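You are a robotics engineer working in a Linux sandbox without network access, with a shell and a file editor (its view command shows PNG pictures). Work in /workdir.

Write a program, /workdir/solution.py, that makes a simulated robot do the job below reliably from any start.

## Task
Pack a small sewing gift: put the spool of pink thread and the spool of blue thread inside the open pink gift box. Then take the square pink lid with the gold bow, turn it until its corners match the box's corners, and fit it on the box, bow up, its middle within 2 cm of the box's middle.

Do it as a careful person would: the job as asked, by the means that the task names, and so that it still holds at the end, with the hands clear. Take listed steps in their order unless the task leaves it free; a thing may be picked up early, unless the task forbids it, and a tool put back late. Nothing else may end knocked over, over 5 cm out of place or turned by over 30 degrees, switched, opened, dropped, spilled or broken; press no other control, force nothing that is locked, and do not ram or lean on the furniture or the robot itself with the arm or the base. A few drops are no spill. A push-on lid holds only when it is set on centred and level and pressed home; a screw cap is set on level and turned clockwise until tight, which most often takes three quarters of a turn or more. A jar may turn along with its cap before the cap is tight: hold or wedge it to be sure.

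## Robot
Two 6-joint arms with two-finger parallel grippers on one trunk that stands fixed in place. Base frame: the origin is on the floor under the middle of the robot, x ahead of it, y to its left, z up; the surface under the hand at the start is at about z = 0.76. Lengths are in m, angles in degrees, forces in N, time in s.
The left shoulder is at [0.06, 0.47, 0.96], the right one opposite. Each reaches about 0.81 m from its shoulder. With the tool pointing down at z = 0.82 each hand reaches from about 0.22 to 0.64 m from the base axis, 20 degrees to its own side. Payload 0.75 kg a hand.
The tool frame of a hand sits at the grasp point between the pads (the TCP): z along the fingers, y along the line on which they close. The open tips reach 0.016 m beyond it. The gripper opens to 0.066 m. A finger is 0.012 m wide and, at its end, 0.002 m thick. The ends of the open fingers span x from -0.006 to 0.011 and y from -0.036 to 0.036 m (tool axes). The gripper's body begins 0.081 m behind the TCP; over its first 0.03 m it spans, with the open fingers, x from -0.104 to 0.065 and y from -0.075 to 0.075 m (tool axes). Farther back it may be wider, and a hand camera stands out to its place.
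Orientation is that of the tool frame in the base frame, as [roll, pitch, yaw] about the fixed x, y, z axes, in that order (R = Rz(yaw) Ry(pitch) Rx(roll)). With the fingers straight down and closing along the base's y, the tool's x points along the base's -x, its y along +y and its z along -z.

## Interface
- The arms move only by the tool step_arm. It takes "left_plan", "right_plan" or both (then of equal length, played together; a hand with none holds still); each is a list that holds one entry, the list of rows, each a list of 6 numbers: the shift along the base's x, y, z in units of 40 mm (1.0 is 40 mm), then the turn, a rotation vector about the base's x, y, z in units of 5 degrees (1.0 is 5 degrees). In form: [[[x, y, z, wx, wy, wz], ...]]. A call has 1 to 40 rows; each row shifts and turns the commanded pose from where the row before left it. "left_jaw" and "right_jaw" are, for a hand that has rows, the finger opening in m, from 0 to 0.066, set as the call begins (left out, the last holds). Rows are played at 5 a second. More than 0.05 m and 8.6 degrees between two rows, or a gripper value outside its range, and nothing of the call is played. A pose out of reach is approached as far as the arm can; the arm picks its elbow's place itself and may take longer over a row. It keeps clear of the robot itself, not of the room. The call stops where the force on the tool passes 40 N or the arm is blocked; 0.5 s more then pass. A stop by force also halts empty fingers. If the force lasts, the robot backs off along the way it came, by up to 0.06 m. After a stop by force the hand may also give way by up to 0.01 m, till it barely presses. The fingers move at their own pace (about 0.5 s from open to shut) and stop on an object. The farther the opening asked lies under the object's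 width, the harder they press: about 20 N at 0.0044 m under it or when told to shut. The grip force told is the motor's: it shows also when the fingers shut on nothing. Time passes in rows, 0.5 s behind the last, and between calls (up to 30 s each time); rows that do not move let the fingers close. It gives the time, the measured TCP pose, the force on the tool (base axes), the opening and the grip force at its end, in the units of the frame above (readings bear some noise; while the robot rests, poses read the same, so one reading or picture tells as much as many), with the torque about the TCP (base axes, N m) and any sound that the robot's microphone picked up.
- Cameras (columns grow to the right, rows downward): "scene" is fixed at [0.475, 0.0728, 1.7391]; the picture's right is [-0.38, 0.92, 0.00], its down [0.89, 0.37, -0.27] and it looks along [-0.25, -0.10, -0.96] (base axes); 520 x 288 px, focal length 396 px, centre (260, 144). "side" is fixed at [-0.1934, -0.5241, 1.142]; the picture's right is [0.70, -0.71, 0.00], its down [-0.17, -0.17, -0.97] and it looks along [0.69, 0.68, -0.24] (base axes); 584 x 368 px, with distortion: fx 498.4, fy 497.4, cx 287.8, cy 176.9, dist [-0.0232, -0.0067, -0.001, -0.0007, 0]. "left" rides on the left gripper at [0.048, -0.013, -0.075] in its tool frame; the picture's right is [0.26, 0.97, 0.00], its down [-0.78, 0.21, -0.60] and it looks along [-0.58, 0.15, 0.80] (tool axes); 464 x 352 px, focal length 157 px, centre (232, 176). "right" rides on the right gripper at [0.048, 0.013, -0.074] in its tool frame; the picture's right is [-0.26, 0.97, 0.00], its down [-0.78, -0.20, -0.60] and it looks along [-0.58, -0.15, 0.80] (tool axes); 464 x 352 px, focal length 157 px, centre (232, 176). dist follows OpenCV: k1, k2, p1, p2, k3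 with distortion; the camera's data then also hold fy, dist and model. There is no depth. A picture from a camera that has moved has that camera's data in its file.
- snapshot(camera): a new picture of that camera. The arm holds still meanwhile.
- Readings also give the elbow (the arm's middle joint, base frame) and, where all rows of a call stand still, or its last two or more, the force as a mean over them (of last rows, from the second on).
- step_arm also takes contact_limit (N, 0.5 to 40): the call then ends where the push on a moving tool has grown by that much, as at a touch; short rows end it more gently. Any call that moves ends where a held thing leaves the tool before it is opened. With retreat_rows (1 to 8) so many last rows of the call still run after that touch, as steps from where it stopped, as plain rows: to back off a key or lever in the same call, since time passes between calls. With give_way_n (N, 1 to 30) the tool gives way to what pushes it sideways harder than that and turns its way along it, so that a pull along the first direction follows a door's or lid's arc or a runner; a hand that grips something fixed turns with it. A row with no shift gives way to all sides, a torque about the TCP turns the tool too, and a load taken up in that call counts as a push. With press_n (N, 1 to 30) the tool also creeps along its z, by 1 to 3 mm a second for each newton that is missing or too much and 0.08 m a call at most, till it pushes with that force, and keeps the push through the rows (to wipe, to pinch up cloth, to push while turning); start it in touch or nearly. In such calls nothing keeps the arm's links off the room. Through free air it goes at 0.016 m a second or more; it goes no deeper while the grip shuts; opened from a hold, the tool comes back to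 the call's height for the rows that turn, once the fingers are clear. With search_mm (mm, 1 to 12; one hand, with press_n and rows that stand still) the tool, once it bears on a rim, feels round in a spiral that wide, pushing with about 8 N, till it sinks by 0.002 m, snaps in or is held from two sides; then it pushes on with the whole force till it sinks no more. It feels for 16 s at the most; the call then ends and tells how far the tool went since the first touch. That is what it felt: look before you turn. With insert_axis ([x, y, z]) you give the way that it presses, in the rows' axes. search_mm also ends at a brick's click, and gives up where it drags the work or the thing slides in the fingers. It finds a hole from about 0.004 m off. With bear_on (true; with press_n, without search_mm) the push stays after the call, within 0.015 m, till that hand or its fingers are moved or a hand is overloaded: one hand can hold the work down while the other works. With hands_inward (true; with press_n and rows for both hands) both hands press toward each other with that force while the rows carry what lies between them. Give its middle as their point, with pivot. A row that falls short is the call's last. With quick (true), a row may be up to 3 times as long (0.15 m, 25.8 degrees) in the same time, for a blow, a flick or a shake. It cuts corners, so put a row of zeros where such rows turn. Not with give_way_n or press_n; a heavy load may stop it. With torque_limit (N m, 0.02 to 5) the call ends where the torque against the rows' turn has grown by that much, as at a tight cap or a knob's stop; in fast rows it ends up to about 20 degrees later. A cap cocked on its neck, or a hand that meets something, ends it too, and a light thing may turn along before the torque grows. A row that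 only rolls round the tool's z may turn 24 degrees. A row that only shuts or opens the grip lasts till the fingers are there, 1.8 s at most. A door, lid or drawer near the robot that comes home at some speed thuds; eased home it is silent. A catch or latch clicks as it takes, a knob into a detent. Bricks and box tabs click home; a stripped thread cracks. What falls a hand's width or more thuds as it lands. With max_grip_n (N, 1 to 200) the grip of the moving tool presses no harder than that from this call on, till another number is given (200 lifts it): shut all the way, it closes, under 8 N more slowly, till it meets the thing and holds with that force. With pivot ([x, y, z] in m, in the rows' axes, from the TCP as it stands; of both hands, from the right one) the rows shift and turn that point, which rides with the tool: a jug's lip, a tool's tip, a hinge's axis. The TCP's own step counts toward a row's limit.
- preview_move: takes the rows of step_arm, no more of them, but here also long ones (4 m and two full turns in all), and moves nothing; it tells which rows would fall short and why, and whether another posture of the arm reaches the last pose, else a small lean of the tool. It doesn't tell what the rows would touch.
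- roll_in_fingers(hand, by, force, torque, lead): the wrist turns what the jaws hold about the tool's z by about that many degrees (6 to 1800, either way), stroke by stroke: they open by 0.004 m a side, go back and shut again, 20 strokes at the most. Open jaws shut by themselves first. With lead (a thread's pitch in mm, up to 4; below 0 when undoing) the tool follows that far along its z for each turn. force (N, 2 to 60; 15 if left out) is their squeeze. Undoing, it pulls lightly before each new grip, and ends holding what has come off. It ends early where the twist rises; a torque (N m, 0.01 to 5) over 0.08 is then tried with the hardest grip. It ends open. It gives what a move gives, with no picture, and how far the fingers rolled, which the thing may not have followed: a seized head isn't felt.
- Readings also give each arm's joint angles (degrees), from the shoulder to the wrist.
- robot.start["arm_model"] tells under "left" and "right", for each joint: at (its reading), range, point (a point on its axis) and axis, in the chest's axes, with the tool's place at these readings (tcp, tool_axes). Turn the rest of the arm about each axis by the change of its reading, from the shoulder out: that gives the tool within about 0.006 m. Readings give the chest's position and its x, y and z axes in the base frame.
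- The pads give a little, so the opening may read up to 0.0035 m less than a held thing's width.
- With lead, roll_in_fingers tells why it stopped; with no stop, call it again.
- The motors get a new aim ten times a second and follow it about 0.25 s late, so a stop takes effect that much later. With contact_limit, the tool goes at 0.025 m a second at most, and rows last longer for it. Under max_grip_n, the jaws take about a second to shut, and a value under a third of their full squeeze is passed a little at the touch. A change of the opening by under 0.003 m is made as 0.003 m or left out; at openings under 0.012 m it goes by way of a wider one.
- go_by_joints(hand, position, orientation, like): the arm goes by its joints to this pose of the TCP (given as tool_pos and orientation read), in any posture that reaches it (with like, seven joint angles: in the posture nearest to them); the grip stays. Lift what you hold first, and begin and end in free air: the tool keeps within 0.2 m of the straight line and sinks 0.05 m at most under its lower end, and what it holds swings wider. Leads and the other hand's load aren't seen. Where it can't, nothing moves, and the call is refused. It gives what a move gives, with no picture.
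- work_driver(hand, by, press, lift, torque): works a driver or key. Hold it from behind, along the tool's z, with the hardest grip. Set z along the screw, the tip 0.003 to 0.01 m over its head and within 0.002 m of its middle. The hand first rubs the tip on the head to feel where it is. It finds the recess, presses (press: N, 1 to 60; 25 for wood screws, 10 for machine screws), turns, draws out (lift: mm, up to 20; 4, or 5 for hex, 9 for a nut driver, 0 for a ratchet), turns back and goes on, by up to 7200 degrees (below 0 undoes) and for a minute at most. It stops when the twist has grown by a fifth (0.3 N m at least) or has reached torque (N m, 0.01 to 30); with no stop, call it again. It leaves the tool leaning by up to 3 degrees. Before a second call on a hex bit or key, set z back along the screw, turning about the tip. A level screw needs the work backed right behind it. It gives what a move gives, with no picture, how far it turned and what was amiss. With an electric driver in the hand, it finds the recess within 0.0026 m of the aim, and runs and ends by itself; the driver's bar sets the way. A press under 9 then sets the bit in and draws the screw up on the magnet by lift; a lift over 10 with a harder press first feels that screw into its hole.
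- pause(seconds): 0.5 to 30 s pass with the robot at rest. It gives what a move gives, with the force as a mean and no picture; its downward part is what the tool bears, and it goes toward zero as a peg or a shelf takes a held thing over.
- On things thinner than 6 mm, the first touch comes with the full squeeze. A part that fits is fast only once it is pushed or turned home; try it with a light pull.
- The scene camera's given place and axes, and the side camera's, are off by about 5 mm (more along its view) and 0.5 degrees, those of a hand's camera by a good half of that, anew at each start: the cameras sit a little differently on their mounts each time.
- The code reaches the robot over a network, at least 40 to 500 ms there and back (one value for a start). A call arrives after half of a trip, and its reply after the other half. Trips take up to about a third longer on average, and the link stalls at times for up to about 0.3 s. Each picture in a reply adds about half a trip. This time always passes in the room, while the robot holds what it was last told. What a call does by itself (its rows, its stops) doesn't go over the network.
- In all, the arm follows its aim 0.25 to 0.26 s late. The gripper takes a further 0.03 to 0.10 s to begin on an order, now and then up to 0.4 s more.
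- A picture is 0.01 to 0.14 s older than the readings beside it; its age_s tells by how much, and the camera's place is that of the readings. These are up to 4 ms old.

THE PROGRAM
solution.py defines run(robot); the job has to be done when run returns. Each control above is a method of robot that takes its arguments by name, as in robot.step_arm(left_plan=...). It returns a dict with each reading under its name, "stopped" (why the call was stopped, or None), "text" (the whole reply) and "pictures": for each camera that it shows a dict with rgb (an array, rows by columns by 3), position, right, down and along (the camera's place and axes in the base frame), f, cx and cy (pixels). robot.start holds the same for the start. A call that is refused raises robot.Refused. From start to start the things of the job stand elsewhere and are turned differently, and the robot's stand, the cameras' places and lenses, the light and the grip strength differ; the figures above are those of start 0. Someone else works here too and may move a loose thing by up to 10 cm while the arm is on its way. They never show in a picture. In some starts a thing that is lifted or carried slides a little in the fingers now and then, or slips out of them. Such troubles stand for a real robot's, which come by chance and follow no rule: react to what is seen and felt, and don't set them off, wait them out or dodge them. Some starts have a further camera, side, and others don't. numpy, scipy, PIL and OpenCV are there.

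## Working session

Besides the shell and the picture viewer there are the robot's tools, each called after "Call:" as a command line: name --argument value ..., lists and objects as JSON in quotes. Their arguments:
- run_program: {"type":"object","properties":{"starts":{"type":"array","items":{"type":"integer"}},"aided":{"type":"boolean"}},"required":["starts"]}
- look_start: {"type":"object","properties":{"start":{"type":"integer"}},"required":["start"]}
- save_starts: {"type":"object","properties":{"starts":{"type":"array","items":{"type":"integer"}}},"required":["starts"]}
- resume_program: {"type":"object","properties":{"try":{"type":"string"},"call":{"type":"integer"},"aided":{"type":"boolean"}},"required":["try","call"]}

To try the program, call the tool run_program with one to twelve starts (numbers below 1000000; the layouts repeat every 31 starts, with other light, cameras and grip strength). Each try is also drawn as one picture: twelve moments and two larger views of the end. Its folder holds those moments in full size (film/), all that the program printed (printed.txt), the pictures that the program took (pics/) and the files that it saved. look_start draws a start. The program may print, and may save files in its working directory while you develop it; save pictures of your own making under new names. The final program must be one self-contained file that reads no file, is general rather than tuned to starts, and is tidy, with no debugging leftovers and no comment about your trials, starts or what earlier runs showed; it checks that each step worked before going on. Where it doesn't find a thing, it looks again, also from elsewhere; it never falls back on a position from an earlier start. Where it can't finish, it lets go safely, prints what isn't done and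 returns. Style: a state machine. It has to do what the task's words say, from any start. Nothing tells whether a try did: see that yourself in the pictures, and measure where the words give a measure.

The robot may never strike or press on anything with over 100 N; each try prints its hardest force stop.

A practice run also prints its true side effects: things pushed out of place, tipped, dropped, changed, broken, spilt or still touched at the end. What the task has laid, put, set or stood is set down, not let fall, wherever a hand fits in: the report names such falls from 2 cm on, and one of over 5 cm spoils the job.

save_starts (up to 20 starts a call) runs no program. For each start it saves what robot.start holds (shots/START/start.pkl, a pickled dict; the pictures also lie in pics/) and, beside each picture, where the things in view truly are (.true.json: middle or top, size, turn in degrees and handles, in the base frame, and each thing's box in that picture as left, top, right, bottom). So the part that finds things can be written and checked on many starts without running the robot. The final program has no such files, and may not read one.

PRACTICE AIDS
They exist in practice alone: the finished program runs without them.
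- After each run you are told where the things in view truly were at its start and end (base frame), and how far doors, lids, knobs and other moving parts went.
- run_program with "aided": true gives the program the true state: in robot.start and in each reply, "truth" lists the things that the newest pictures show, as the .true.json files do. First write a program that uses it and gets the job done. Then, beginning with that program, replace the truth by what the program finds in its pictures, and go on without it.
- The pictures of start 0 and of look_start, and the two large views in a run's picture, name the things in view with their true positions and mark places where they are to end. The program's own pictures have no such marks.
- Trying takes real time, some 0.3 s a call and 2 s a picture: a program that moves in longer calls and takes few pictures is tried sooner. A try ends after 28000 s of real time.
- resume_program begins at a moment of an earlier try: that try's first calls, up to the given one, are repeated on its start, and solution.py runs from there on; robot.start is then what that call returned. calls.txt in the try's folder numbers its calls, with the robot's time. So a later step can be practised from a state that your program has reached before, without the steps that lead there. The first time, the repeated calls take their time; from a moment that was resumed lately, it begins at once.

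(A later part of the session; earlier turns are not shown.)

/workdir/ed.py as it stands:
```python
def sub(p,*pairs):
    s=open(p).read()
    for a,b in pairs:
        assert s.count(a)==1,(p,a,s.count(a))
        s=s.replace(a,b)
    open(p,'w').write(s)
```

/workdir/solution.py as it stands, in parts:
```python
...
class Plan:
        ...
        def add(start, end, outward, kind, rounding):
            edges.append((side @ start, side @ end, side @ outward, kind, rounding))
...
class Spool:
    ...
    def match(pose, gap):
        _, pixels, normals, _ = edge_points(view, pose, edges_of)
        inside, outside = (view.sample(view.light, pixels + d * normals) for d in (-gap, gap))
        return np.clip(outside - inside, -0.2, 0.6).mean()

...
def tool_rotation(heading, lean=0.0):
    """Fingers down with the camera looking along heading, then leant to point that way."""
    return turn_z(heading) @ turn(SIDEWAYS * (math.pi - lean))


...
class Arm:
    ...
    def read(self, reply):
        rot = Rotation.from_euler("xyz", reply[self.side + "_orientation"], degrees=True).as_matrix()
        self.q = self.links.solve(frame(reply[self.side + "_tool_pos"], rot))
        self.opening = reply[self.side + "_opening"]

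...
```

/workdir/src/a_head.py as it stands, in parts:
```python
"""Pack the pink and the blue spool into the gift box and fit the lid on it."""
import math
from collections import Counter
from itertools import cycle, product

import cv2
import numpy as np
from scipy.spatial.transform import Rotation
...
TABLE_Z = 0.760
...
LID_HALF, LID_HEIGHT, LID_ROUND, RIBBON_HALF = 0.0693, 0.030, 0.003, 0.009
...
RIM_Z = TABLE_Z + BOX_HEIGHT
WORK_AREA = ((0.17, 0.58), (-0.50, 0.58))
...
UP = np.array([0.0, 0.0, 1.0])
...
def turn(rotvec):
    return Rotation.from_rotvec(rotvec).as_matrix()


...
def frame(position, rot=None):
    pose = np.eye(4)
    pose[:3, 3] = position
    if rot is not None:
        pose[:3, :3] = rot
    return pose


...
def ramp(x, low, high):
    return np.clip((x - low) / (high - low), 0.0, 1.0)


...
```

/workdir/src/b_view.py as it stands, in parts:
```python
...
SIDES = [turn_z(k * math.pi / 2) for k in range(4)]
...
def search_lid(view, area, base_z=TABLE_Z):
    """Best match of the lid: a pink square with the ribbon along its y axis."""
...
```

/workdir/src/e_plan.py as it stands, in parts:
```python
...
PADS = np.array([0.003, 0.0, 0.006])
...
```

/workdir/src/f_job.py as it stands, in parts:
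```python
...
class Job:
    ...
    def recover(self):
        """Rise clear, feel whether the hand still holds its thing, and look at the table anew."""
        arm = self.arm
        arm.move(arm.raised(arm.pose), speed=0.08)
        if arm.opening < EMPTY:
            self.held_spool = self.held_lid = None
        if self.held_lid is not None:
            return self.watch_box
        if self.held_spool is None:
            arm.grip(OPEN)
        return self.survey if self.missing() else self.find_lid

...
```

Call:
run_program --starts '[40,58,5,19]' --aided true

```text
start 40: the program ran to its end; ended at 205 s after 117 calls; force stops 0; side effects: none; picture: runs/015_start40/film.png
truly, at the start (base frame, m): thread spool middle [0.491, -0.064, 0.781], turned -105.0 degrees; gift box top [0.347, 0.038, 0.764], turned -35.0 degrees; thread spool middle [0.395, -0.124, 0.781], turned 69.0 degrees; box lid middle [0.324, 0.247, 0.786], turned 74.0 degrees; gift box middle [0.347, 0.038, 0.808], turned -35.0 degrees; thread spool middle [0.395, -0.283, 0.781], turned -90.0 degrees
truly, at the end (base frame, m): thread spool middle [0.367, 0.067, 0.785], turned -86.0 degrees; thread spool middle [0.33, 0.007, 0.778], turned 55.0 degrees; box lid middle [0.348, 0.034, 0.857], turned 55.0 degrees; gift box middle [0.348, 0.035, 0.808], turned -35.0 degrees; thread spool middle [0.395, -0.283, 0.781], turned -90.0 degrees
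truly, parts that move: left clip lever turns from -29 (shut) to 20 (open) degrees: -1.4 at the start, -1.4 to -1.4 on the way, -1.4 at the end
Done: both spools are in the box and the lid is on.
sur ib fs as ts ib ps rec sur ib fs as ts ib ps rec sur ib fs as ts ib ps ib fl tl wb bl sl rl cl fin t205.4

start 58: the program ran to its end; ended at 316 s after 168 calls; force stops 0; side effects: none; picture: runs/015_start58/film.png
truly, at the start (base frame, m): thread spool middle [0.28, -0.034, 0.781], turned 178.0 degrees; gift box top [0.33, 0.11, 0.764], turned -80.0 degrees; thread spool middle [0.237, -0.032, 0.781], turned -90.0 degrees; box lid middle [0.294, 0.404, 0.786], turned 132.0 degrees; gift box middle [0.33, 0.11, 0.808], turned -80.0 degrees; thread spool middle [0.345, -0.199, 0.781], turned -90.0 degrees
truly, at the end (base frame, m): thread spool middle [0.339, 0.078, 0.778], turned 10.0 degrees; thread spool middle [0.327, 0.133, 0.778], turned -170.0 degrees; box lid middle [0.334, 0.106, 0.857], turned 100.0 degrees; gift box middle [0.333, 0.107, 0.808], turned -80.0 degrees; thread spool middle [0.345, -0.199, 0.781], turned -90.0 degrees; left clip lever middle [0.562, -0.352, 0.788], turned to -1.4 degrees (shut -29.0, open 20.0); binder clip middle [0.549, -0.344, 0.78], turned -123.0 degrees; right clip lever middle [0.564, -0.73, 0.788], turned to -1.3 degrees (shut -29.0, open 20.0)
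truly, parts that move: left clip lever turns from -29 (shut) to 20 (open) degrees: -1.4 at the start, -1.4 to -1.4 on the way, -1.4 at the end; right clip lever turns from -29 (shut) to 20 (open) degrees: -1.3 at the start, -1.3 to -1.3 on the way, -1.3 at the end
Done: both spools are in the box and the lid is on.
sur ib fs as ts ib ps rec sur ib fs as ts ts ts ts ib ps ib fs as ts ib ps rec sur ib fs as ts ib ps ib fl tl wb bl sl rl cl fin t316.2

start 5: the program ran to its end; ended at 190 s after 99 calls; force stops 0; side effects: none; picture: runs/015_start5/film.png
truly, at the start (base frame, m): thread spool middle [0.455, -0.088, 0.781], turned 30.0 degrees; gift box top [0.362, 0.063, 0.764], turned 71.0 degrees; thread spool middle [0.324, -0.13, 0.781], turned -121.0 degrees; box lid middle [0.292, 0.273, 0.786], turned 145.0 degrees; gift box middle [0.362, 0.063, 0.808], turned 71.0 degrees; thread spool middle [0.345, -0.267, 0.781], turned -90.0 degrees
truly, at the end (base frame, m): thread spool middle [0.334, 0.09, 0.778], turned -42.0 degrees; thread spool middle [0.399, 0.025, 0.778], turned 168.0 degrees; box lid middle [0.363, 0.059, 0.857], turned 159.0 degrees; gift box middle [0.363, 0.059, 0.808], turned 69.0 degrees; thread spool middle [0.345, -0.267, 0.781], turned -90.0 degrees; right clip lever middle [0.564, -0.63, 0.788], turned to -1.3 degrees (shut -29.0, open 20.0); binder clip middle [0.552, -0.639, 0.78], turned -52.0 degrees
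truly, parts that move: left clip lever turns from -29 (shut) to 20 (open) degrees: -1.4 at the start, -1.4 to -1.4 on the way, -1.4 at the end; right clip lever turns from -29 (shut) to 20 (open) degrees: -1.3 at the start, -1.3 to -1.3 on the way, -1.3 at the end
Done: both spools are in the box and the lid is on.
sur ib fs as ts ib ps rec sur ib fs as ts ib ps rec sur ib fl tl wb bl sl rl cl fin t190.2

start 19: the program ran to its end; ended at 284 s after 167 calls; force stops 0; side effects: none; picture: runs/015_start19/film.png
truly, at the start (base frame, m): thread spool middle [0.448, -0.182, 0.781], turned -144.0 degrees; gift box top [0.395, 0.036, 0.764], turned 4.0 degrees; thread spool middle [0.395, -0.222, 0.781], turned -43.0 degrees; box lid middle [0.285, 0.306, 0.786], turned -102.0 degrees; gift box middle [0.395, 0.036, 0.808], turned 4.0 degrees; thread spool middle [0.345, -0.232, 0.781], turned -90.0 degrees; left clip lever middle [0.562, -0.252, 0.788], turned to -1.4 degrees (shut -29.0, open 20.0); binder clip middle [0.549, -0.244, 0.78], turned -123.0 degrees
truly, at the end (base frame, m): thread spool middle [0.402, 0.006, 0.785], turned -119.0 degrees; thread spool middle [0.39, 0.061, 0.778], turned 4.0 degrees; box lid middle [0.398, 0.033, 0.857], turned -86.0 degrees; gift box middle [0.398, 0.034, 0.808], turned 4.0 degrees; thread spool middle [0.345, -0.232, 0.781], turned -90.0 degrees; right clip lever middle [0.564, -0.63, 0.788], turned to -1.3 degrees (shut -29.0, open 20.0); binder clip middle [0.552, -0.639, 0.78], turned -52.0 degrees
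truly, parts that move: left clip lever turns from -29 (shut) to 20 (open) degrees: -1.4 at the start, -1.4 to -1.4 on the way, -1.4 at the end; right clip lever turns from -29 (shut) to 20 (open) degrees: -1.3 at the start, -1.3 to -1.3 on the way, -1.3 at the end; napkin box lid turns from 0 (shut) to 150 (open) degrees: -0 at the start, -0 to -0 on the way, -0 at the end
Done: both spools are in the box and the lid is on.
sur ib fs as ts ib ps rec sur ib fs as ts ib ps ho as ts ib ps ib fs as ts ib ps rec sur ib fs as ts ib ps ib fl tl wb bl sl rl cl fin t284.0
```

```bash
cd /workdir; cat > mk.sh <<'EOF'
#!/bin/sh
cd /workdir
python3 - $1 <<'PY'
import glob,sys
open('solution.py','w').write('\n\n\n'.join(open(f).read().strip('\n') for f in sorted(glob.glob('src/*.py'))+sys.argv[1:])+'\n')
PY
python3 -m pyflakes solution.py 2>/dev/null; python3 -c "import solution"; rm -rf __pycache__
EOF
cat > /tmp/e2.py <<'EOF'
from ed import sub
sub('src/f_job.py',
("""        if self.held_lid is not None:
            return self.watch_box
        if self.held_spool is None:
""","""        if self.closed:
            return self.finish
        if self.held_lid is not None:
            return self.watch_box
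        if self.held_spool is None:
"""))
EOF
PYTHONPATH=. python3 /tmp/e2.py; ./mk.sh; awk 'length>120{print FILENAME": "FNR": "length": "$0}' src/*.py; python3 -m pyflakes --version; python3 -m pycodestyle --version
python3 - <<'EOF'
import ast,re,collections
src=open('/workdir/solution.py').read(); t=ast.parse(src)
names=collections.Counter(re.findall(r'[A-Za-z_]\w*',src))
defs=set()
for n in ast.walk(t):
    if isinstance(n,(ast.FunctionDef,ast.ClassDef)): defs.add(n.name)
    if isinstance(n,ast.Name) and isinstance(n.ctx,ast.Store): defs.add(n.id)
    if isinstance(n,ast.Attribute) and isinstance(n.ctx,ast.Store): defs.add(n.attr)
print('used once:',[d for d in defs if names[d]<2])
for f in ast.walk(t):
    if isinstance(f,ast.FunctionDef):
        used={n.id for n in ast.walk(f) if isinstance(n,ast.Name) and isinstance(n.ctx,ast.Load)}
        un=[a.arg for a in f.args.args if a.arg not in used and a.arg!='self']
        st=[n.id for n in ast.walk(f) if isinstance(n,ast.Name) and isinstance(n.ctx,ast.Store) and n.id not in used and n.id!='_']
        if un or st: print(f.name,un,st)
EOF
```

```text
src/b_view.py: 25: 123:         self.blue = (ramp(blue - red, 0.25, 0.55) * ramp(blue, 0.12, 0.25) * ramp(soft[..., 2], 25, 45)).astype(np.float32)
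src/e_plan.py: 90: 121:         grasp = (frame(UP * (LID_HEIGHT + 0.014 * math.cos(lean) + 0.009 * math.sin(lean)), tool_rotation(heading, lean))
src/f_job.py: 286: 123:             aslant = [pose @ frame([0, 0, 0], turn(side[:, 0] * tilt)) for pose, side, tilt in product(flat, SIDES, tilts)]
src/f_job.py: 298: 121:         matches = sorted((search_lid(self.overview, WORK_AREA, z) for z in (TABLE_Z, RIM_Z - 0.02)), key=lambda m: -m[0])
used once: []
flange_edges ['focal'] []
edges_of ['eye', 'focal'] []
python3.13: No module named pyflakes
python3.13: No module named pycodestyle
```

```bash
cd /workdir; cat > /tmp/e3.py <<'EOF'
from ed import sub
sub('src/a_head.py',
('''"""Pack the pink and the blue spool into the gift box and fit the lid on it."""
''','''"""Pack the pink and the blue spool into the gift box and fit the lid on it.

The overhead camera finds the things and the hands' cameras measure them from close by. Each spool is set
down on the box's floor. The left hand then carries the lid by its bow and seats it, while the right hand's
camera watches lid and box together. Job, at the end of the file, is the state machine.
"""
'''))
sub('src/b_view.py',
("""        self.blue = (ramp(blue - red, 0.25, 0.55) * ramp(blue, 0.12, 0.25) * ramp(soft[..., 2], 25, 45)).astype(np.float32)
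""","""        self.blue = (ramp(blue - red, 0.25, 0.55) * ramp(blue, 0.12, 0.25)
                     * ramp(soft[..., 2], 25, 45)).astype(np.float32)
"""))
sub('src/e_plan.py',
("""        grasp = (frame(UP * (LID_HEIGHT + 0.014 * math.cos(lean) + 0.009 * math.sin(lean)), tool_rotation(heading, lean))
                 @ frame(-PADS))
""","""        knot = UP * (LID_HEIGHT + 0.014 * math.cos(lean) + 0.009 * math.sin(lean))
        grasp = frame(knot, tool_rotation(heading, lean)) @ frame(-PADS)
"""))
sub('src/f_job.py',
("""            aslant = [pose @ frame([0, 0, 0], turn(side[:, 0] * tilt)) for pose, side, tilt in product(flat, SIDES, tilts)]
""","""            aslant = [pose @ frame([0, 0, 0], turn(side[:, 0] * tilt))
                      for pose, side, tilt in product(flat, SIDES, tilts)]
"""),
("""        matches = sorted((search_lid(self.overview, WORK_AREA, z) for z in (TABLE_Z, RIM_Z - 0.02)), key=lambda m: -m[0])
""","""        matches = [search_lid(self.overview, WORK_AREA, z) for z in (TABLE_Z, RIM_Z - 0.02)]
        matches.sort(key=lambda match: -match[0])
"""))
EOF
PYTHONPATH=. python3 /tmp/e3.py; sed -i 's/python3 -m pyflakes solution.py 2>\/dev\/null; //' mk.sh; ./mk.sh; awk 'length>120' solution.py; wc -l solution.py; grep -n "truth\|pickle\|open(" solution.py; md5sum solution.py
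```

```text
1370 solution.py
0ddf1d29334256579eb1ca36e9fc25cd  solution.py
```

Call:
run_program --starts '[100,101,102,103,104,105,106,107,108,109,110,111]'

```text
start 100: the program ran to its end; ended at 245 s after 134 calls; force stops 0; side effects: none; picture: runs/016_start100/film.png
truly, at the start (base frame, m): thread spool middle [0.397, -0.209, 0.781], turned 172.0 degrees; gift box top [0.365, 0.062, 0.764], turned -87.0 degrees; thread spool middle [0.354, -0.136, 0.781], turned 50.0 degrees; box lid middle [0.348, 0.29, 0.786], turned 168.0 degrees; gift box middle [0.365, 0.062, 0.808], turned -87.0 degrees; thread spool middle [0.345, -0.223, 0.781], turned -90.0 degrees
truly, at the end (base frame, m): thread spool middle [0.366, 0.078, 0.785], turned -175.0 degrees; thread spool middle [0.367, 0.036, 0.785], turned 51.0 degrees; box lid middle [0.367, 0.059, 0.857], turned 92.0 degrees; gift box middle [0.367, 0.06, 0.808], turned -88.0 degrees; thread spool middle [0.345, -0.223, 0.781], turned -90.0 degrees; left clip lever middle [0.562, -0.352, 0.788], turned to -1.4 degrees (shut -29.0, open 20.0); binder clip middle [0.549, -0.344, 0.78], turned -123.0 degrees
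truly, parts that move: left clip lever turns from -29 (shut) to 20 (open) degrees: -1.4 at the start, -1.4 to -1.4 on the way, -1.4 at the end; napkin box lid turns from 0 (shut) to 150 (open) degrees: -0 at the start, -0 to -0 on the way, -0 at the end
Done: both spools are in the box and the lid is on.

start 101: the program ran to its end; ended at 168 s after 91 calls; force stops 0; side effects: none; picture: runs/016_start101/film.png
truly, at the start (base frame, m): thread spool middle [0.426, -0.303, 0.781], turned -26.0 degrees; gift box top [0.303, -0.058, 0.764], turned -105.0 degrees; thread spool middle [0.28, -0.279, 0.781], turned -21.0 degrees; box lid middle [0.359, 0.345, 0.786], turned 23.0 degrees; gift box middle [0.303, -0.058, 0.808], turned -105.0 degrees; thread spool middle [0.345, -0.302, 0.781], turned -90.0 degrees; left clip lever middle [0.562, -0.352, 0.788], turned to -1.4 degrees (shut -29.0, open 20.0); binder clip middle [0.549, -0.344, 0.78], turned -123.0 degrees; ink pencil middle [0.687, -0.233, 0.768], turned -90.0 degrees; ink pencil middle [0.688, -0.223, 0.768], turned -90.0 degrees; ink pencil middle [0.687, -0.202, 0.768], turned -90.0 degrees; ink pencil middle [0.69, -0.212, 0.768], turned -90.0 degrees; ink pencil middle [0.688, -0.191, 0.768], turned -90.0 degrees; ink pencil middle [0.687, -0.17, 0.768], turned -90.0 degrees; ink pencil middle [0.69, -0.18, 0.768], turned -90.0 degrees; ink pencil middle [0.688, -0.159, 0.768], turned -90.0 degrees
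truly, at the end (base frame, m): thread spool middle [0.297, -0.082, 0.785], turned 24.0 degrees; thread spool middle [0.309, -0.04, 0.785], turned 27.0 degrees; box lid middle [0.305, -0.062, 0.857], turned -104.0 degrees; gift box middle [0.305, -0.061, 0.808], turned -105.0 degrees; thread spool middle [0.345, -0.302, 0.781], turned -90.0 degrees; left clip lever middle [0.562, -0.352, 0.788], turned to -1.4 degrees (shut -29.0, open 20.0); binder clip middle [0.549, -0.344, 0.78], turned -123.0 degrees
truly, parts that move: left clip lever turns from -29 (shut) to 20 (open) degrees: -1.4 at the start, -1.4 to -1.4 on the way, -1.4 at the end; napkin box lid turns from 0 (shut) to 150 (open) degrees: -0 at the start, -0 to -0 on the way, -0 at the end
Done: both spools are in the box and the lid is on.

start 102: the program ran to its end; ended at 175 s after 98 calls; force stops 0; side effects: none; picture: runs/016_start102/film.png
truly, at the start (base frame, m): thread spool middle [0.491, -0.064, 0.781], turned -105.0 degrees; gift box top [0.347, 0.038, 0.764], turned -35.0 degrees; thread spool middle [0.395, -0.124, 0.781], turned 69.0 degrees; box lid middle [0.324, 0.247, 0.786], turned 74.0 degrees; gift box middle [0.347, 0.038, 0.808], turned -35.0 degrees; thread spool middle [0.395, -0.283, 0.781], turned -90.0 degrees; left clip lever middle [0.612, -0.302, 0.788], turned to -1.4 degrees (shut -29.0, open 20.0); binder clip middle [0.599, -0.294, 0.78], turned -123.0 degrees
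truly, at the end (base frame, m): thread spool middle [0.335, 0.016, 0.785], turned -94.0 degrees; thread spool middle [0.363, 0.058, 0.785], turned 79.0 degrees; box lid middle [0.347, 0.033, 0.857], turned 146.0 degrees; gift box middle [0.347, 0.034, 0.808], turned -34.0 degrees; thread spool middle [0.395, -0.283, 0.781], turned -90.0 degrees
truly, parts that move: left clip lever turns from -29 (shut) to 20 (open) degrees: -1.4 at the start, -1.4 to -1.4 on the way, -1.4 at the end
Done: both spools are in the box and the lid is on.

start 103: the program ran to its end; ended at 167 s after 98 calls; force stops 0; side effects: none; picture: runs/016_start103/film.png
truly, at the start (base frame, m): thread spool middle [0.371, -0.231, 0.781], turned -36.0 degrees; gift box top [0.271, -0.035, 0.764], turned 94.0 degrees; thread spool middle [0.343, -0.154, 0.781], turned 109.0 degrees; box lid middle [0.288, 0.244, 0.786], turned 121.0 degrees; gift box middle [0.271, -0.035, 0.808], turned 94.0 degrees; thread spool middle [0.345, -0.301, 0.781], turned -90.0 degrees; left clip lever middle [0.562, -0.252, 0.788], turned to -1.4 degrees (shut -29.0, open 20.0); binder clip middle [0.549, -0.244, 0.78], turned -123.0 degrees
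truly, at the end (base frame, m): thread spool middle [0.269, -0.018, 0.785], turned 21.0 degrees; thread spool middle [0.274, -0.059, 0.785], turned 111.0 degrees; box lid middle [0.273, -0.038, 0.857], turned 93.0 degrees; gift box middle [0.273, -0.037, 0.808], turned 94.0 degrees; thread spool middle [0.345, -0.301, 0.781], turned -90.0 degrees; right clip lever middle [0.564, -0.63, 0.788], turned to -1.3 degrees (shut -29.0, open 20.0); binder clip middle [0.551, -0.639, 0.78], turned -52.0 degrees
truly, parts that move: left clip lever turns from -29 (shut) to 20 (open) degrees: -1.4 at the start, -1.4 to -1.4 on the way, -1.4 at the end; right clip lever turns from -29 (shut) to 20 (open) degrees: -1.3 at the start, -1.3 to -1.3 on the way, -1.3 at the end; napkin box lid turns from 0 (shut) to 150 (open) degrees: -0 at the start, -0 to -0 on the way, -0 at the end
Done: both spools are in the box and the lid is on.

start 104: the program ran to its end; ended at 217 s after 124 calls; force stops 0; side effects: none; picture: runs/016_start104/film.png
truly, at the start (base frame, m): thread spool middle [0.393, -0.31, 0.781], turned -78.0 degrees; gift box top [0.398, 0.03, 0.764], turned -138.0 degrees; thread spool middle [0.381, -0.126, 0.781], turned -97.0 degrees; box lid middle [0.301, 0.207, 0.786], turned 90.0 degrees; gift box middle [0.398, 0.03, 0.808], turned -138.0 degrees; thread spool middle [0.345, -0.31, 0.781], turned -90.0 degrees; left clip lever middle [0.562, -0.252, 0.788], turned to -1.4 degrees (shut -29.0, open 20.0); binder clip middle [0.549, -0.244, 0.78], turned -123.0 degrees
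truly, at the end (base frame, m): thread spool middle [0.377, 0.016, 0.785], turned -63.0 degrees; thread spool middle [0.414, 0.046, 0.785], turned -9.0 degrees; box lid middle [0.396, 0.028, 0.857], turned 131.0 degrees; gift box middle [0.396, 0.029, 0.808], turned -138.0 degrees; thread spool middle [0.345, -0.31, 0.781], turned -90.0 degrees; right clip lever middle [0.564, -0.63, 0.788], turned to -1.3 degrees (shut -29.0, open 20.0); binder clip middle [0.552, -0.639, 0.78], turned -52.0 degrees
truly, parts that move: left clip lever turns from -29 (shut) to 20 (open) degrees: -1.4 at the start, -1.4 to -1.4 on the way, -1.4 at the end; napkin box lid turns from 0 (shut) to 150 (open) degrees: -0 at the start, -0 to -0 on the way, -0 at the end; journal cover turns from 180 (shut) to 0 (open) degrees: -0 at the start, -0 to -0 on the way, -0 at the end; right clip lever turns from -29 (shut) to 20 (open) degrees: -1.3 at the start, -1.3 to -1.3 on the way, -1.3 at the end
Done: both spools are in the box and the lid is on.

start 105: the program ran to its end; ended at 197 s after 113 calls; force stops 0; side effects: none; picture: runs/016_start105/film.png
truly, at the start (base frame, m): thread spool middle [0.304, -0.056, 0.781], turned 99.0 degrees; gift box top [0.275, 0.091, 0.764], turned -161.0 degrees; thread spool middle [0.24, -0.163, 0.781], turned 8.0 degrees; box lid middle [0.271, 0.421, 0.786], turned 86.0 degrees; gift box middle [0.275, 0.091, 0.808], turned -161.0 degrees; thread spool middle [0.345, -0.221, 0.781], turned -90.0 degrees
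truly, at the end (base frame, m): thread spool middle [0.287, 0.072, 0.785], turned 47.0 degrees; thread spool middle [0.272, 0.111, 0.785], turned 0.0 degrees; box lid middle [0.278, 0.09, 0.857], turned 110.0 degrees; gift box middle [0.277, 0.091, 0.808], turned -160.0 degrees; thread spool middle [0.345, -0.221, 0.781], turned -90.0 degrees; left clip lever middle [0.562, -0.352, 0.788], turned to -1.4 degrees (shut -29.0, open 20.0); binder clip middle [0.549, -0.344, 0.78], turned -123.0 degrees
truly, parts that move: left clip lever turns from -29 (shut) to 20 (open) degrees: -1.4 at the start, -1.4 to -1.4 on the way, -1.4 at the end
Done: both spools are in the box and the lid is on.

start 106: the program ran to its end; ended at 165 s after 90 calls; force stops 0; side effects: none; picture: runs/016_start106/film.png
truly, at the start (base frame, m): thread spool middle [0.436, -0.157, 0.781], turned 159.0 degrees; gift box top [0.29, -0.046, 0.764], turned -96.0 degrees; thread spool middle [0.323, -0.31, 0.781], turned 79.0 degrees; box lid middle [0.302, 0.256, 0.786], turned -102.0 degrees; gift box middle [0.29, -0.046, 0.808], turned -96.0 degrees; thread spool middle [0.345, -0.354, 0.781], turned -90.0 degrees; orange stitched napkin middle [0.679, 0.197, 0.775], its own corners [[0.542, 0.321, 0.775], [0.55, 0.078, 0.775], [0.799, 0.082, 0.776], [0.791, 0.325, 0.775]], 100% lying open; felt pressing board middle [0.675, 0.2, 0.768], turned -90.0 degrees
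truly, at the end (base frame, m): thread spool middle [0.289, -0.072, 0.785], turned -157.0 degrees; thread spool middle [0.295, -0.027, 0.785], turned 72.0 degrees; box lid middle [0.292, -0.047, 0.857], turned -95.0 degrees; gift box middle [0.292, -0.048, 0.808], turned -96.0 degrees; thread spool middle [0.345, -0.354, 0.781], turned -90.0 degrees; left clip lever middle [0.562, -0.352, 0.788], turned to -1.4 degrees (shut -29.0, open 20.0); binder clip middle [0.549, -0.344, 0.78], turned -123.0 degrees
truly, parts that move: left clip lever turns from -29 (shut) to 20 (open) degrees: -1.4 at the start, -1.4 to -1.4 on the way, -1.4 at the end; napkin box lid turns from 0 (shut) to 150 (open) degrees: -0 at the start, -0 to -0 on the way, -0 at the end
Done: both spools are in the box and the lid is on.

start 107: the program ran to its end; ended at 295 s after 140 calls; force stops 0; side effects: none; picture: runs/016_start107/film.png
truly, at the start (base frame, m): thread spool middle [0.409, -0.204, 0.781], turned 179.0 degrees; gift box top [0.331, 0.093, 0.764], turned -112.0 degrees; thread spool middle [0.36, -0.15, 0.781], turned -62.0 degrees; box lid middle [0.369, 0.4, 0.786], turned -168.0 degrees; gift box middle [0.331, 0.093, 0.808], turned -112.0 degrees; thread spool middle [0.345, -0.24, 0.781], turned -90.0 degrees; left clip lever middle [0.562, -0.252, 0.788], turned to -1.4 degrees (shut -29.0, open 20.0); binder clip middle [0.549, -0.244, 0.78], turned -123.0 degrees
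truly, at the end (base frame, m): thread spool middle [0.312, 0.097, 0.785], turned -58.0 degrees; thread spool middle [0.351, 0.08, 0.785], turned 51.0 degrees; box lid middle [0.332, 0.089, 0.857], turned 158.0 degrees; gift box middle [0.332, 0.09, 0.808], turned -112.0 degrees; thread spool middle [0.345, -0.24, 0.781], turned -90.0 degrees; right clip lever middle [0.564, -0.63, 0.788], turned to -1.3 degrees (shut -29.0, open 20.0); binder clip middle [0.551, -0.639, 0.78], turned -52.0 degrees
truly, parts that move: left clip lever turns from -29 (shut) to 20 (open) degrees: -1.4 at the start, -1.4 to -1.4 on the way, -1.4 at the end; right clip lever turns from -29 (shut) to 20 (open) degrees: -1.3 at the start, -1.3 to -1.3 on the way, -1.3 at the end; napkin box lid turns from 0 (shut) to 150 (open) degrees: -0 at the start, -0 to -0 on the way, -0 at the end
Done: both spools are in the box and the lid is on.

start 108: the program ran to its end; ended at 182 s after 97 calls; force stops 0; side effects: none; picture: runs/016_start108/film.png
truly, at the start (base frame, m): thread spool middle [0.426, -0.259, 0.781], turned 104.0 degrees; gift box top [0.396, -0.015, 0.764], turned 101.0 degrees; thread spool middle [0.286, -0.283, 0.781], turned -57.0 degrees; box lid middle [0.351, 0.316, 0.786], turned 111.0 degrees; gift box middle [0.396, -0.015, 0.808], turned 101.0 degrees; thread spool middle [0.345, -0.288, 0.781], turned -90.0 degrees; left clip lever middle [0.562, -0.252, 0.788], turned to -1.4 degrees (shut -29.0, open 20.0); binder clip middle [0.549, -0.244, 0.78], turned -123.0 degrees
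truly, at the end (base frame, m): thread spool middle [0.376, -0.024, 0.785], turned 84.0 degrees; thread spool middle [0.415, -0.014, 0.785], turned -72.0 degrees; box lid middle [0.398, -0.018, 0.857], turned 101.0 degrees; gift box middle [0.398, -0.017, 0.808], turned 101.0 degrees; thread spool middle [0.345, -0.288, 0.781], turned -90.0 degrees; right clip lever middle [0.564, -0.63, 0.788], turned to -1.3 degrees (shut -29.0, open 20.0); binder clip middle [0.552, -0.639, 0.78], turned -52.0 degrees
truly, parts that move: left clip lever turns from -29 (shut) to 20 (open) degrees: -1.4 at the start, -1.4 to -1.4 on the way, -1.4 at the end; napkin box lid turns from 0 (shut) to 150 (open) degrees: -0 at the start, -0 to -0 on the way, -0 at the end; journal cover turns from 180 (shut) to 0 (open) degrees: -0 at the start, -0 to -0 on the way, -0 at the end; right clip lever turns from -29 (shut) to 20 (open) degrees: -1.3 at the start, -1.3 to -1.3 on the way, -1.3 at the end
Done: both spools are in the box and the lid is on.

start 109: the program ran to its end; ended at 165 s after 91 calls; force stops 0; side effects: none; picture: runs/016_start109/film.png
truly, at the start (base frame, m): thread spool middle [0.47, -0.221, 0.781], turned 18.0 degrees; gift box top [0.408, -0.063, 0.765], turned 40.0 degrees; thread spool middle [0.333, -0.205, 0.781], turned -54.0 degrees; box lid middle [0.35, 0.401, 0.786], turned 20.0 degrees; gift box middle [0.408, -0.063, 0.81], turned 40.0 degrees; thread spool middle [0.345, -0.28, 0.781], turned -90.0 degrees; left clip lever middle [0.562, -0.252, 0.788], turned to -1.4 degrees (shut -29.0, open 20.0); binder clip middle [0.549, -0.244, 0.78], turned -123.0 degrees
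truly, at the end (base frame, m): thread spool middle [0.394, -0.077, 0.786], turned 28.0 degrees; thread spool middle [0.426, -0.052, 0.787], turned -57.0 degrees; box lid middle [0.408, -0.065, 0.858], turned -50.0 degrees; gift box middle [0.408, -0.064, 0.81], turned 40.0 degrees; thread spool middle [0.345, -0.28, 0.781], turned -90.0 degrees; right clip lever middle [0.564, -0.63, 0.788], turned to -1.3 degrees (shut -29.0, open 20.0); binder clip middle [0.551, -0.639, 0.78], turned -52.0 degrees
truly, parts that move: left clip lever turns from -29 (shut) to 20 (open) degrees: -1.4 at the start, -1.4 to -1.4 on the way, -1.4 at the end; right clip lever turns from -29 (shut) to 20 (open) degrees: -1.3 at the start, -1.3 to -1.3 on the way, -1.3 at the end; napkin box lid turns from 0 (shut) to 150 (open) degrees: -0 at the start, -0 to -0 on the way, -0 at the end
Done: both spools are in the box and the lid is on.

start 110: the program ran to its end; ended at 274 s after 153 calls; force stops 0; side effects: none; picture: runs/016_start110/film.png
truly, at the start (base frame, m): thread spool middle [0.424, -0.19, 0.781], turned 20.0 degrees; gift box top [0.27, 0.12, 0.764], turned 85.0 degrees; thread spool middle [0.36, -0.065, 0.781], turned -160.0 degrees; box lid middle [0.366, 0.392, 0.786], turned 56.0 degrees; gift box middle [0.27, 0.12, 0.808], turned 85.0 degrees; thread spool middle [0.345, -0.184, 0.781], turned -90.0 degrees
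truly, at the end (base frame, m): thread spool middle [0.279, 0.135, 0.785], turned -19.0 degrees; thread spool middle [0.275, 0.093, 0.785], turned 145.0 degrees; box lid middle [0.276, 0.113, 0.857], turned -96.0 degrees; gift box middle [0.277, 0.114, 0.808], turned 84.0 degrees; left clip lever middle [0.562, -0.352, 0.788], turned to -1.4 degrees (shut -29.0, open 20.0); thread spool middle [0.345, -0.184, 0.781], turned -90.0 degrees; binder clip middle [0.549, -0.344, 0.78], turned -123.0 degrees
truly, parts that move: left clip lever turns from -29 (shut) to 20 (open) degrees: -1.4 at the start, -1.4 to -1.4 on the way, -1.4 at the end
Done: both spools are in the box and the lid is on.

start 111: the program ran to its end; ended at 259 s after 140 calls; force stops 0; side effects: none; picture: runs/016_start111/film.png
truly, at the start (base frame, m): thread spool middle [0.474, -0.053, 0.781], turned 76.0 degrees; gift box top [0.411, 0.06, 0.764], turned 3.0 degrees; thread spool middle [0.32, -0.151, 0.781], turned -98.0 degrees; box lid middle [0.319, 0.369, 0.786], turned 172.0 degrees; gift box middle [0.411, 0.06, 0.808], turned 3.0 degrees; thread spool middle [0.345, -0.205, 0.781], turned -90.0 degrees; left clip lever middle [0.562, -0.252, 0.788], turned to -1.4 degrees (shut -29.0, open 20.0); binder clip middle [0.549, -0.244, 0.78], turned -123.0 degrees
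truly, at the end (base frame, m): thread spool middle [0.413, 0.076, 0.785], turned 99.0 degrees; thread spool middle [0.416, 0.035, 0.785], turned -81.0 degrees; box lid middle [0.416, 0.055, 0.857], turned 93.0 degrees; gift box middle [0.415, 0.055, 0.808], turned 3.0 degrees; right clip lever middle [0.564, -0.63, 0.788], turned to -1.3 degrees (shut -29.0, open 20.0); thread spool middle [0.345, -0.205, 0.781], turned -90.0 degrees; binder clip middle [0.551, -0.639, 0.78], turned -52.0 degrees
truly, parts that move: left clip lever turns from -29 (shut) to 20 (open) degrees: -1.4 at the start, -1.4 to -1.4 on the way, -1.4 at the end; napkin box lid turns from 0 (shut) to 150 (open) degrees: -0 at the start, -0 to -0 on the way, -0 at the end; right clip lever turns from -29 (shut) to 20 (open) degrees: -1.3 at the start, -1.3 to -1.3 on the way, -1.3 at the end
Done: both spools are in the box and the lid is on.
```

```bash
cd /workdir; cat runs/016_start107/printed.txt; head -5 runs/016_start107/calls.txt | cut -c1-200; grep -il "stopped\|left the tool" runs/016*/calls.txt runs/016*/printed.txt; ls runs/016_start107/film runs/016_start107/pics | head -70 | tr '\n' ' '
python3 - <<'EOF'
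import cv2,glob,numpy as np
ims=[]
for d in sorted(glob.glob('/workdir/runs/016_*')):
    im=cv2.imread(d+'/film.png'); h,w=im.shape[:2]
    c=im[600:,:w//2]; c=cv2.resize(c,(480,300)); cv2.putText(c,d[-3:],(5,18),0,.6,(255,255,255),2); ims.append(c)
cv2.imwrite('/workdir/v/t.png',np.vstack([np.hstack(ims[i:i+3]) for i in range(0,12,3)]))
EOF
```

```text
Done: both spools are in the box and the lid is on.
1 2.9 s step_arm
2 6.6 s step_arm
3 7.0 s snapshot
4 12.9 s step_arm
5 13.3 s snapshot
runs/016_start107/film: 00_0s.png 01_13s.png 02_32s.png 03_56s.png 04_79s.png 05_98s.png 06_118s.png 07_142s.png 08_174s.png 09_218s.png 10_255s.png 11_295s.png  runs/016_start107/pics: 000_left.json 000_left.png 000_right.json 000_right.png 000_scene.json 000_scene.png 000_side.json 000_side.png 004_scene.json 004_scene.png 007_right.json 007_right.png 010_right.json 010_right.png 012_right.json 012_right.png 016_right.json 016_right.png 021_right.json 021_right.png 028_right.json 028_right.png 030_right.json 030_right.png 043_left.json 043_left.png 045_left.json 045_left.png 049_left.json 049_left.png 053_left.json 053_left.png 062_left.json 062_left.png 064_left.json 064_left.png 074_left.json 074_left.png 078_right.json 078_right.png 081_right.json 081_right.png 084_right.json 084_right.png 087_right.json 087_right.png 093_right.json 093_right.png 095_right.json 095_right.png 106_left.json 106_left.png 110_left.json 110_left.png 112_left.json 
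```

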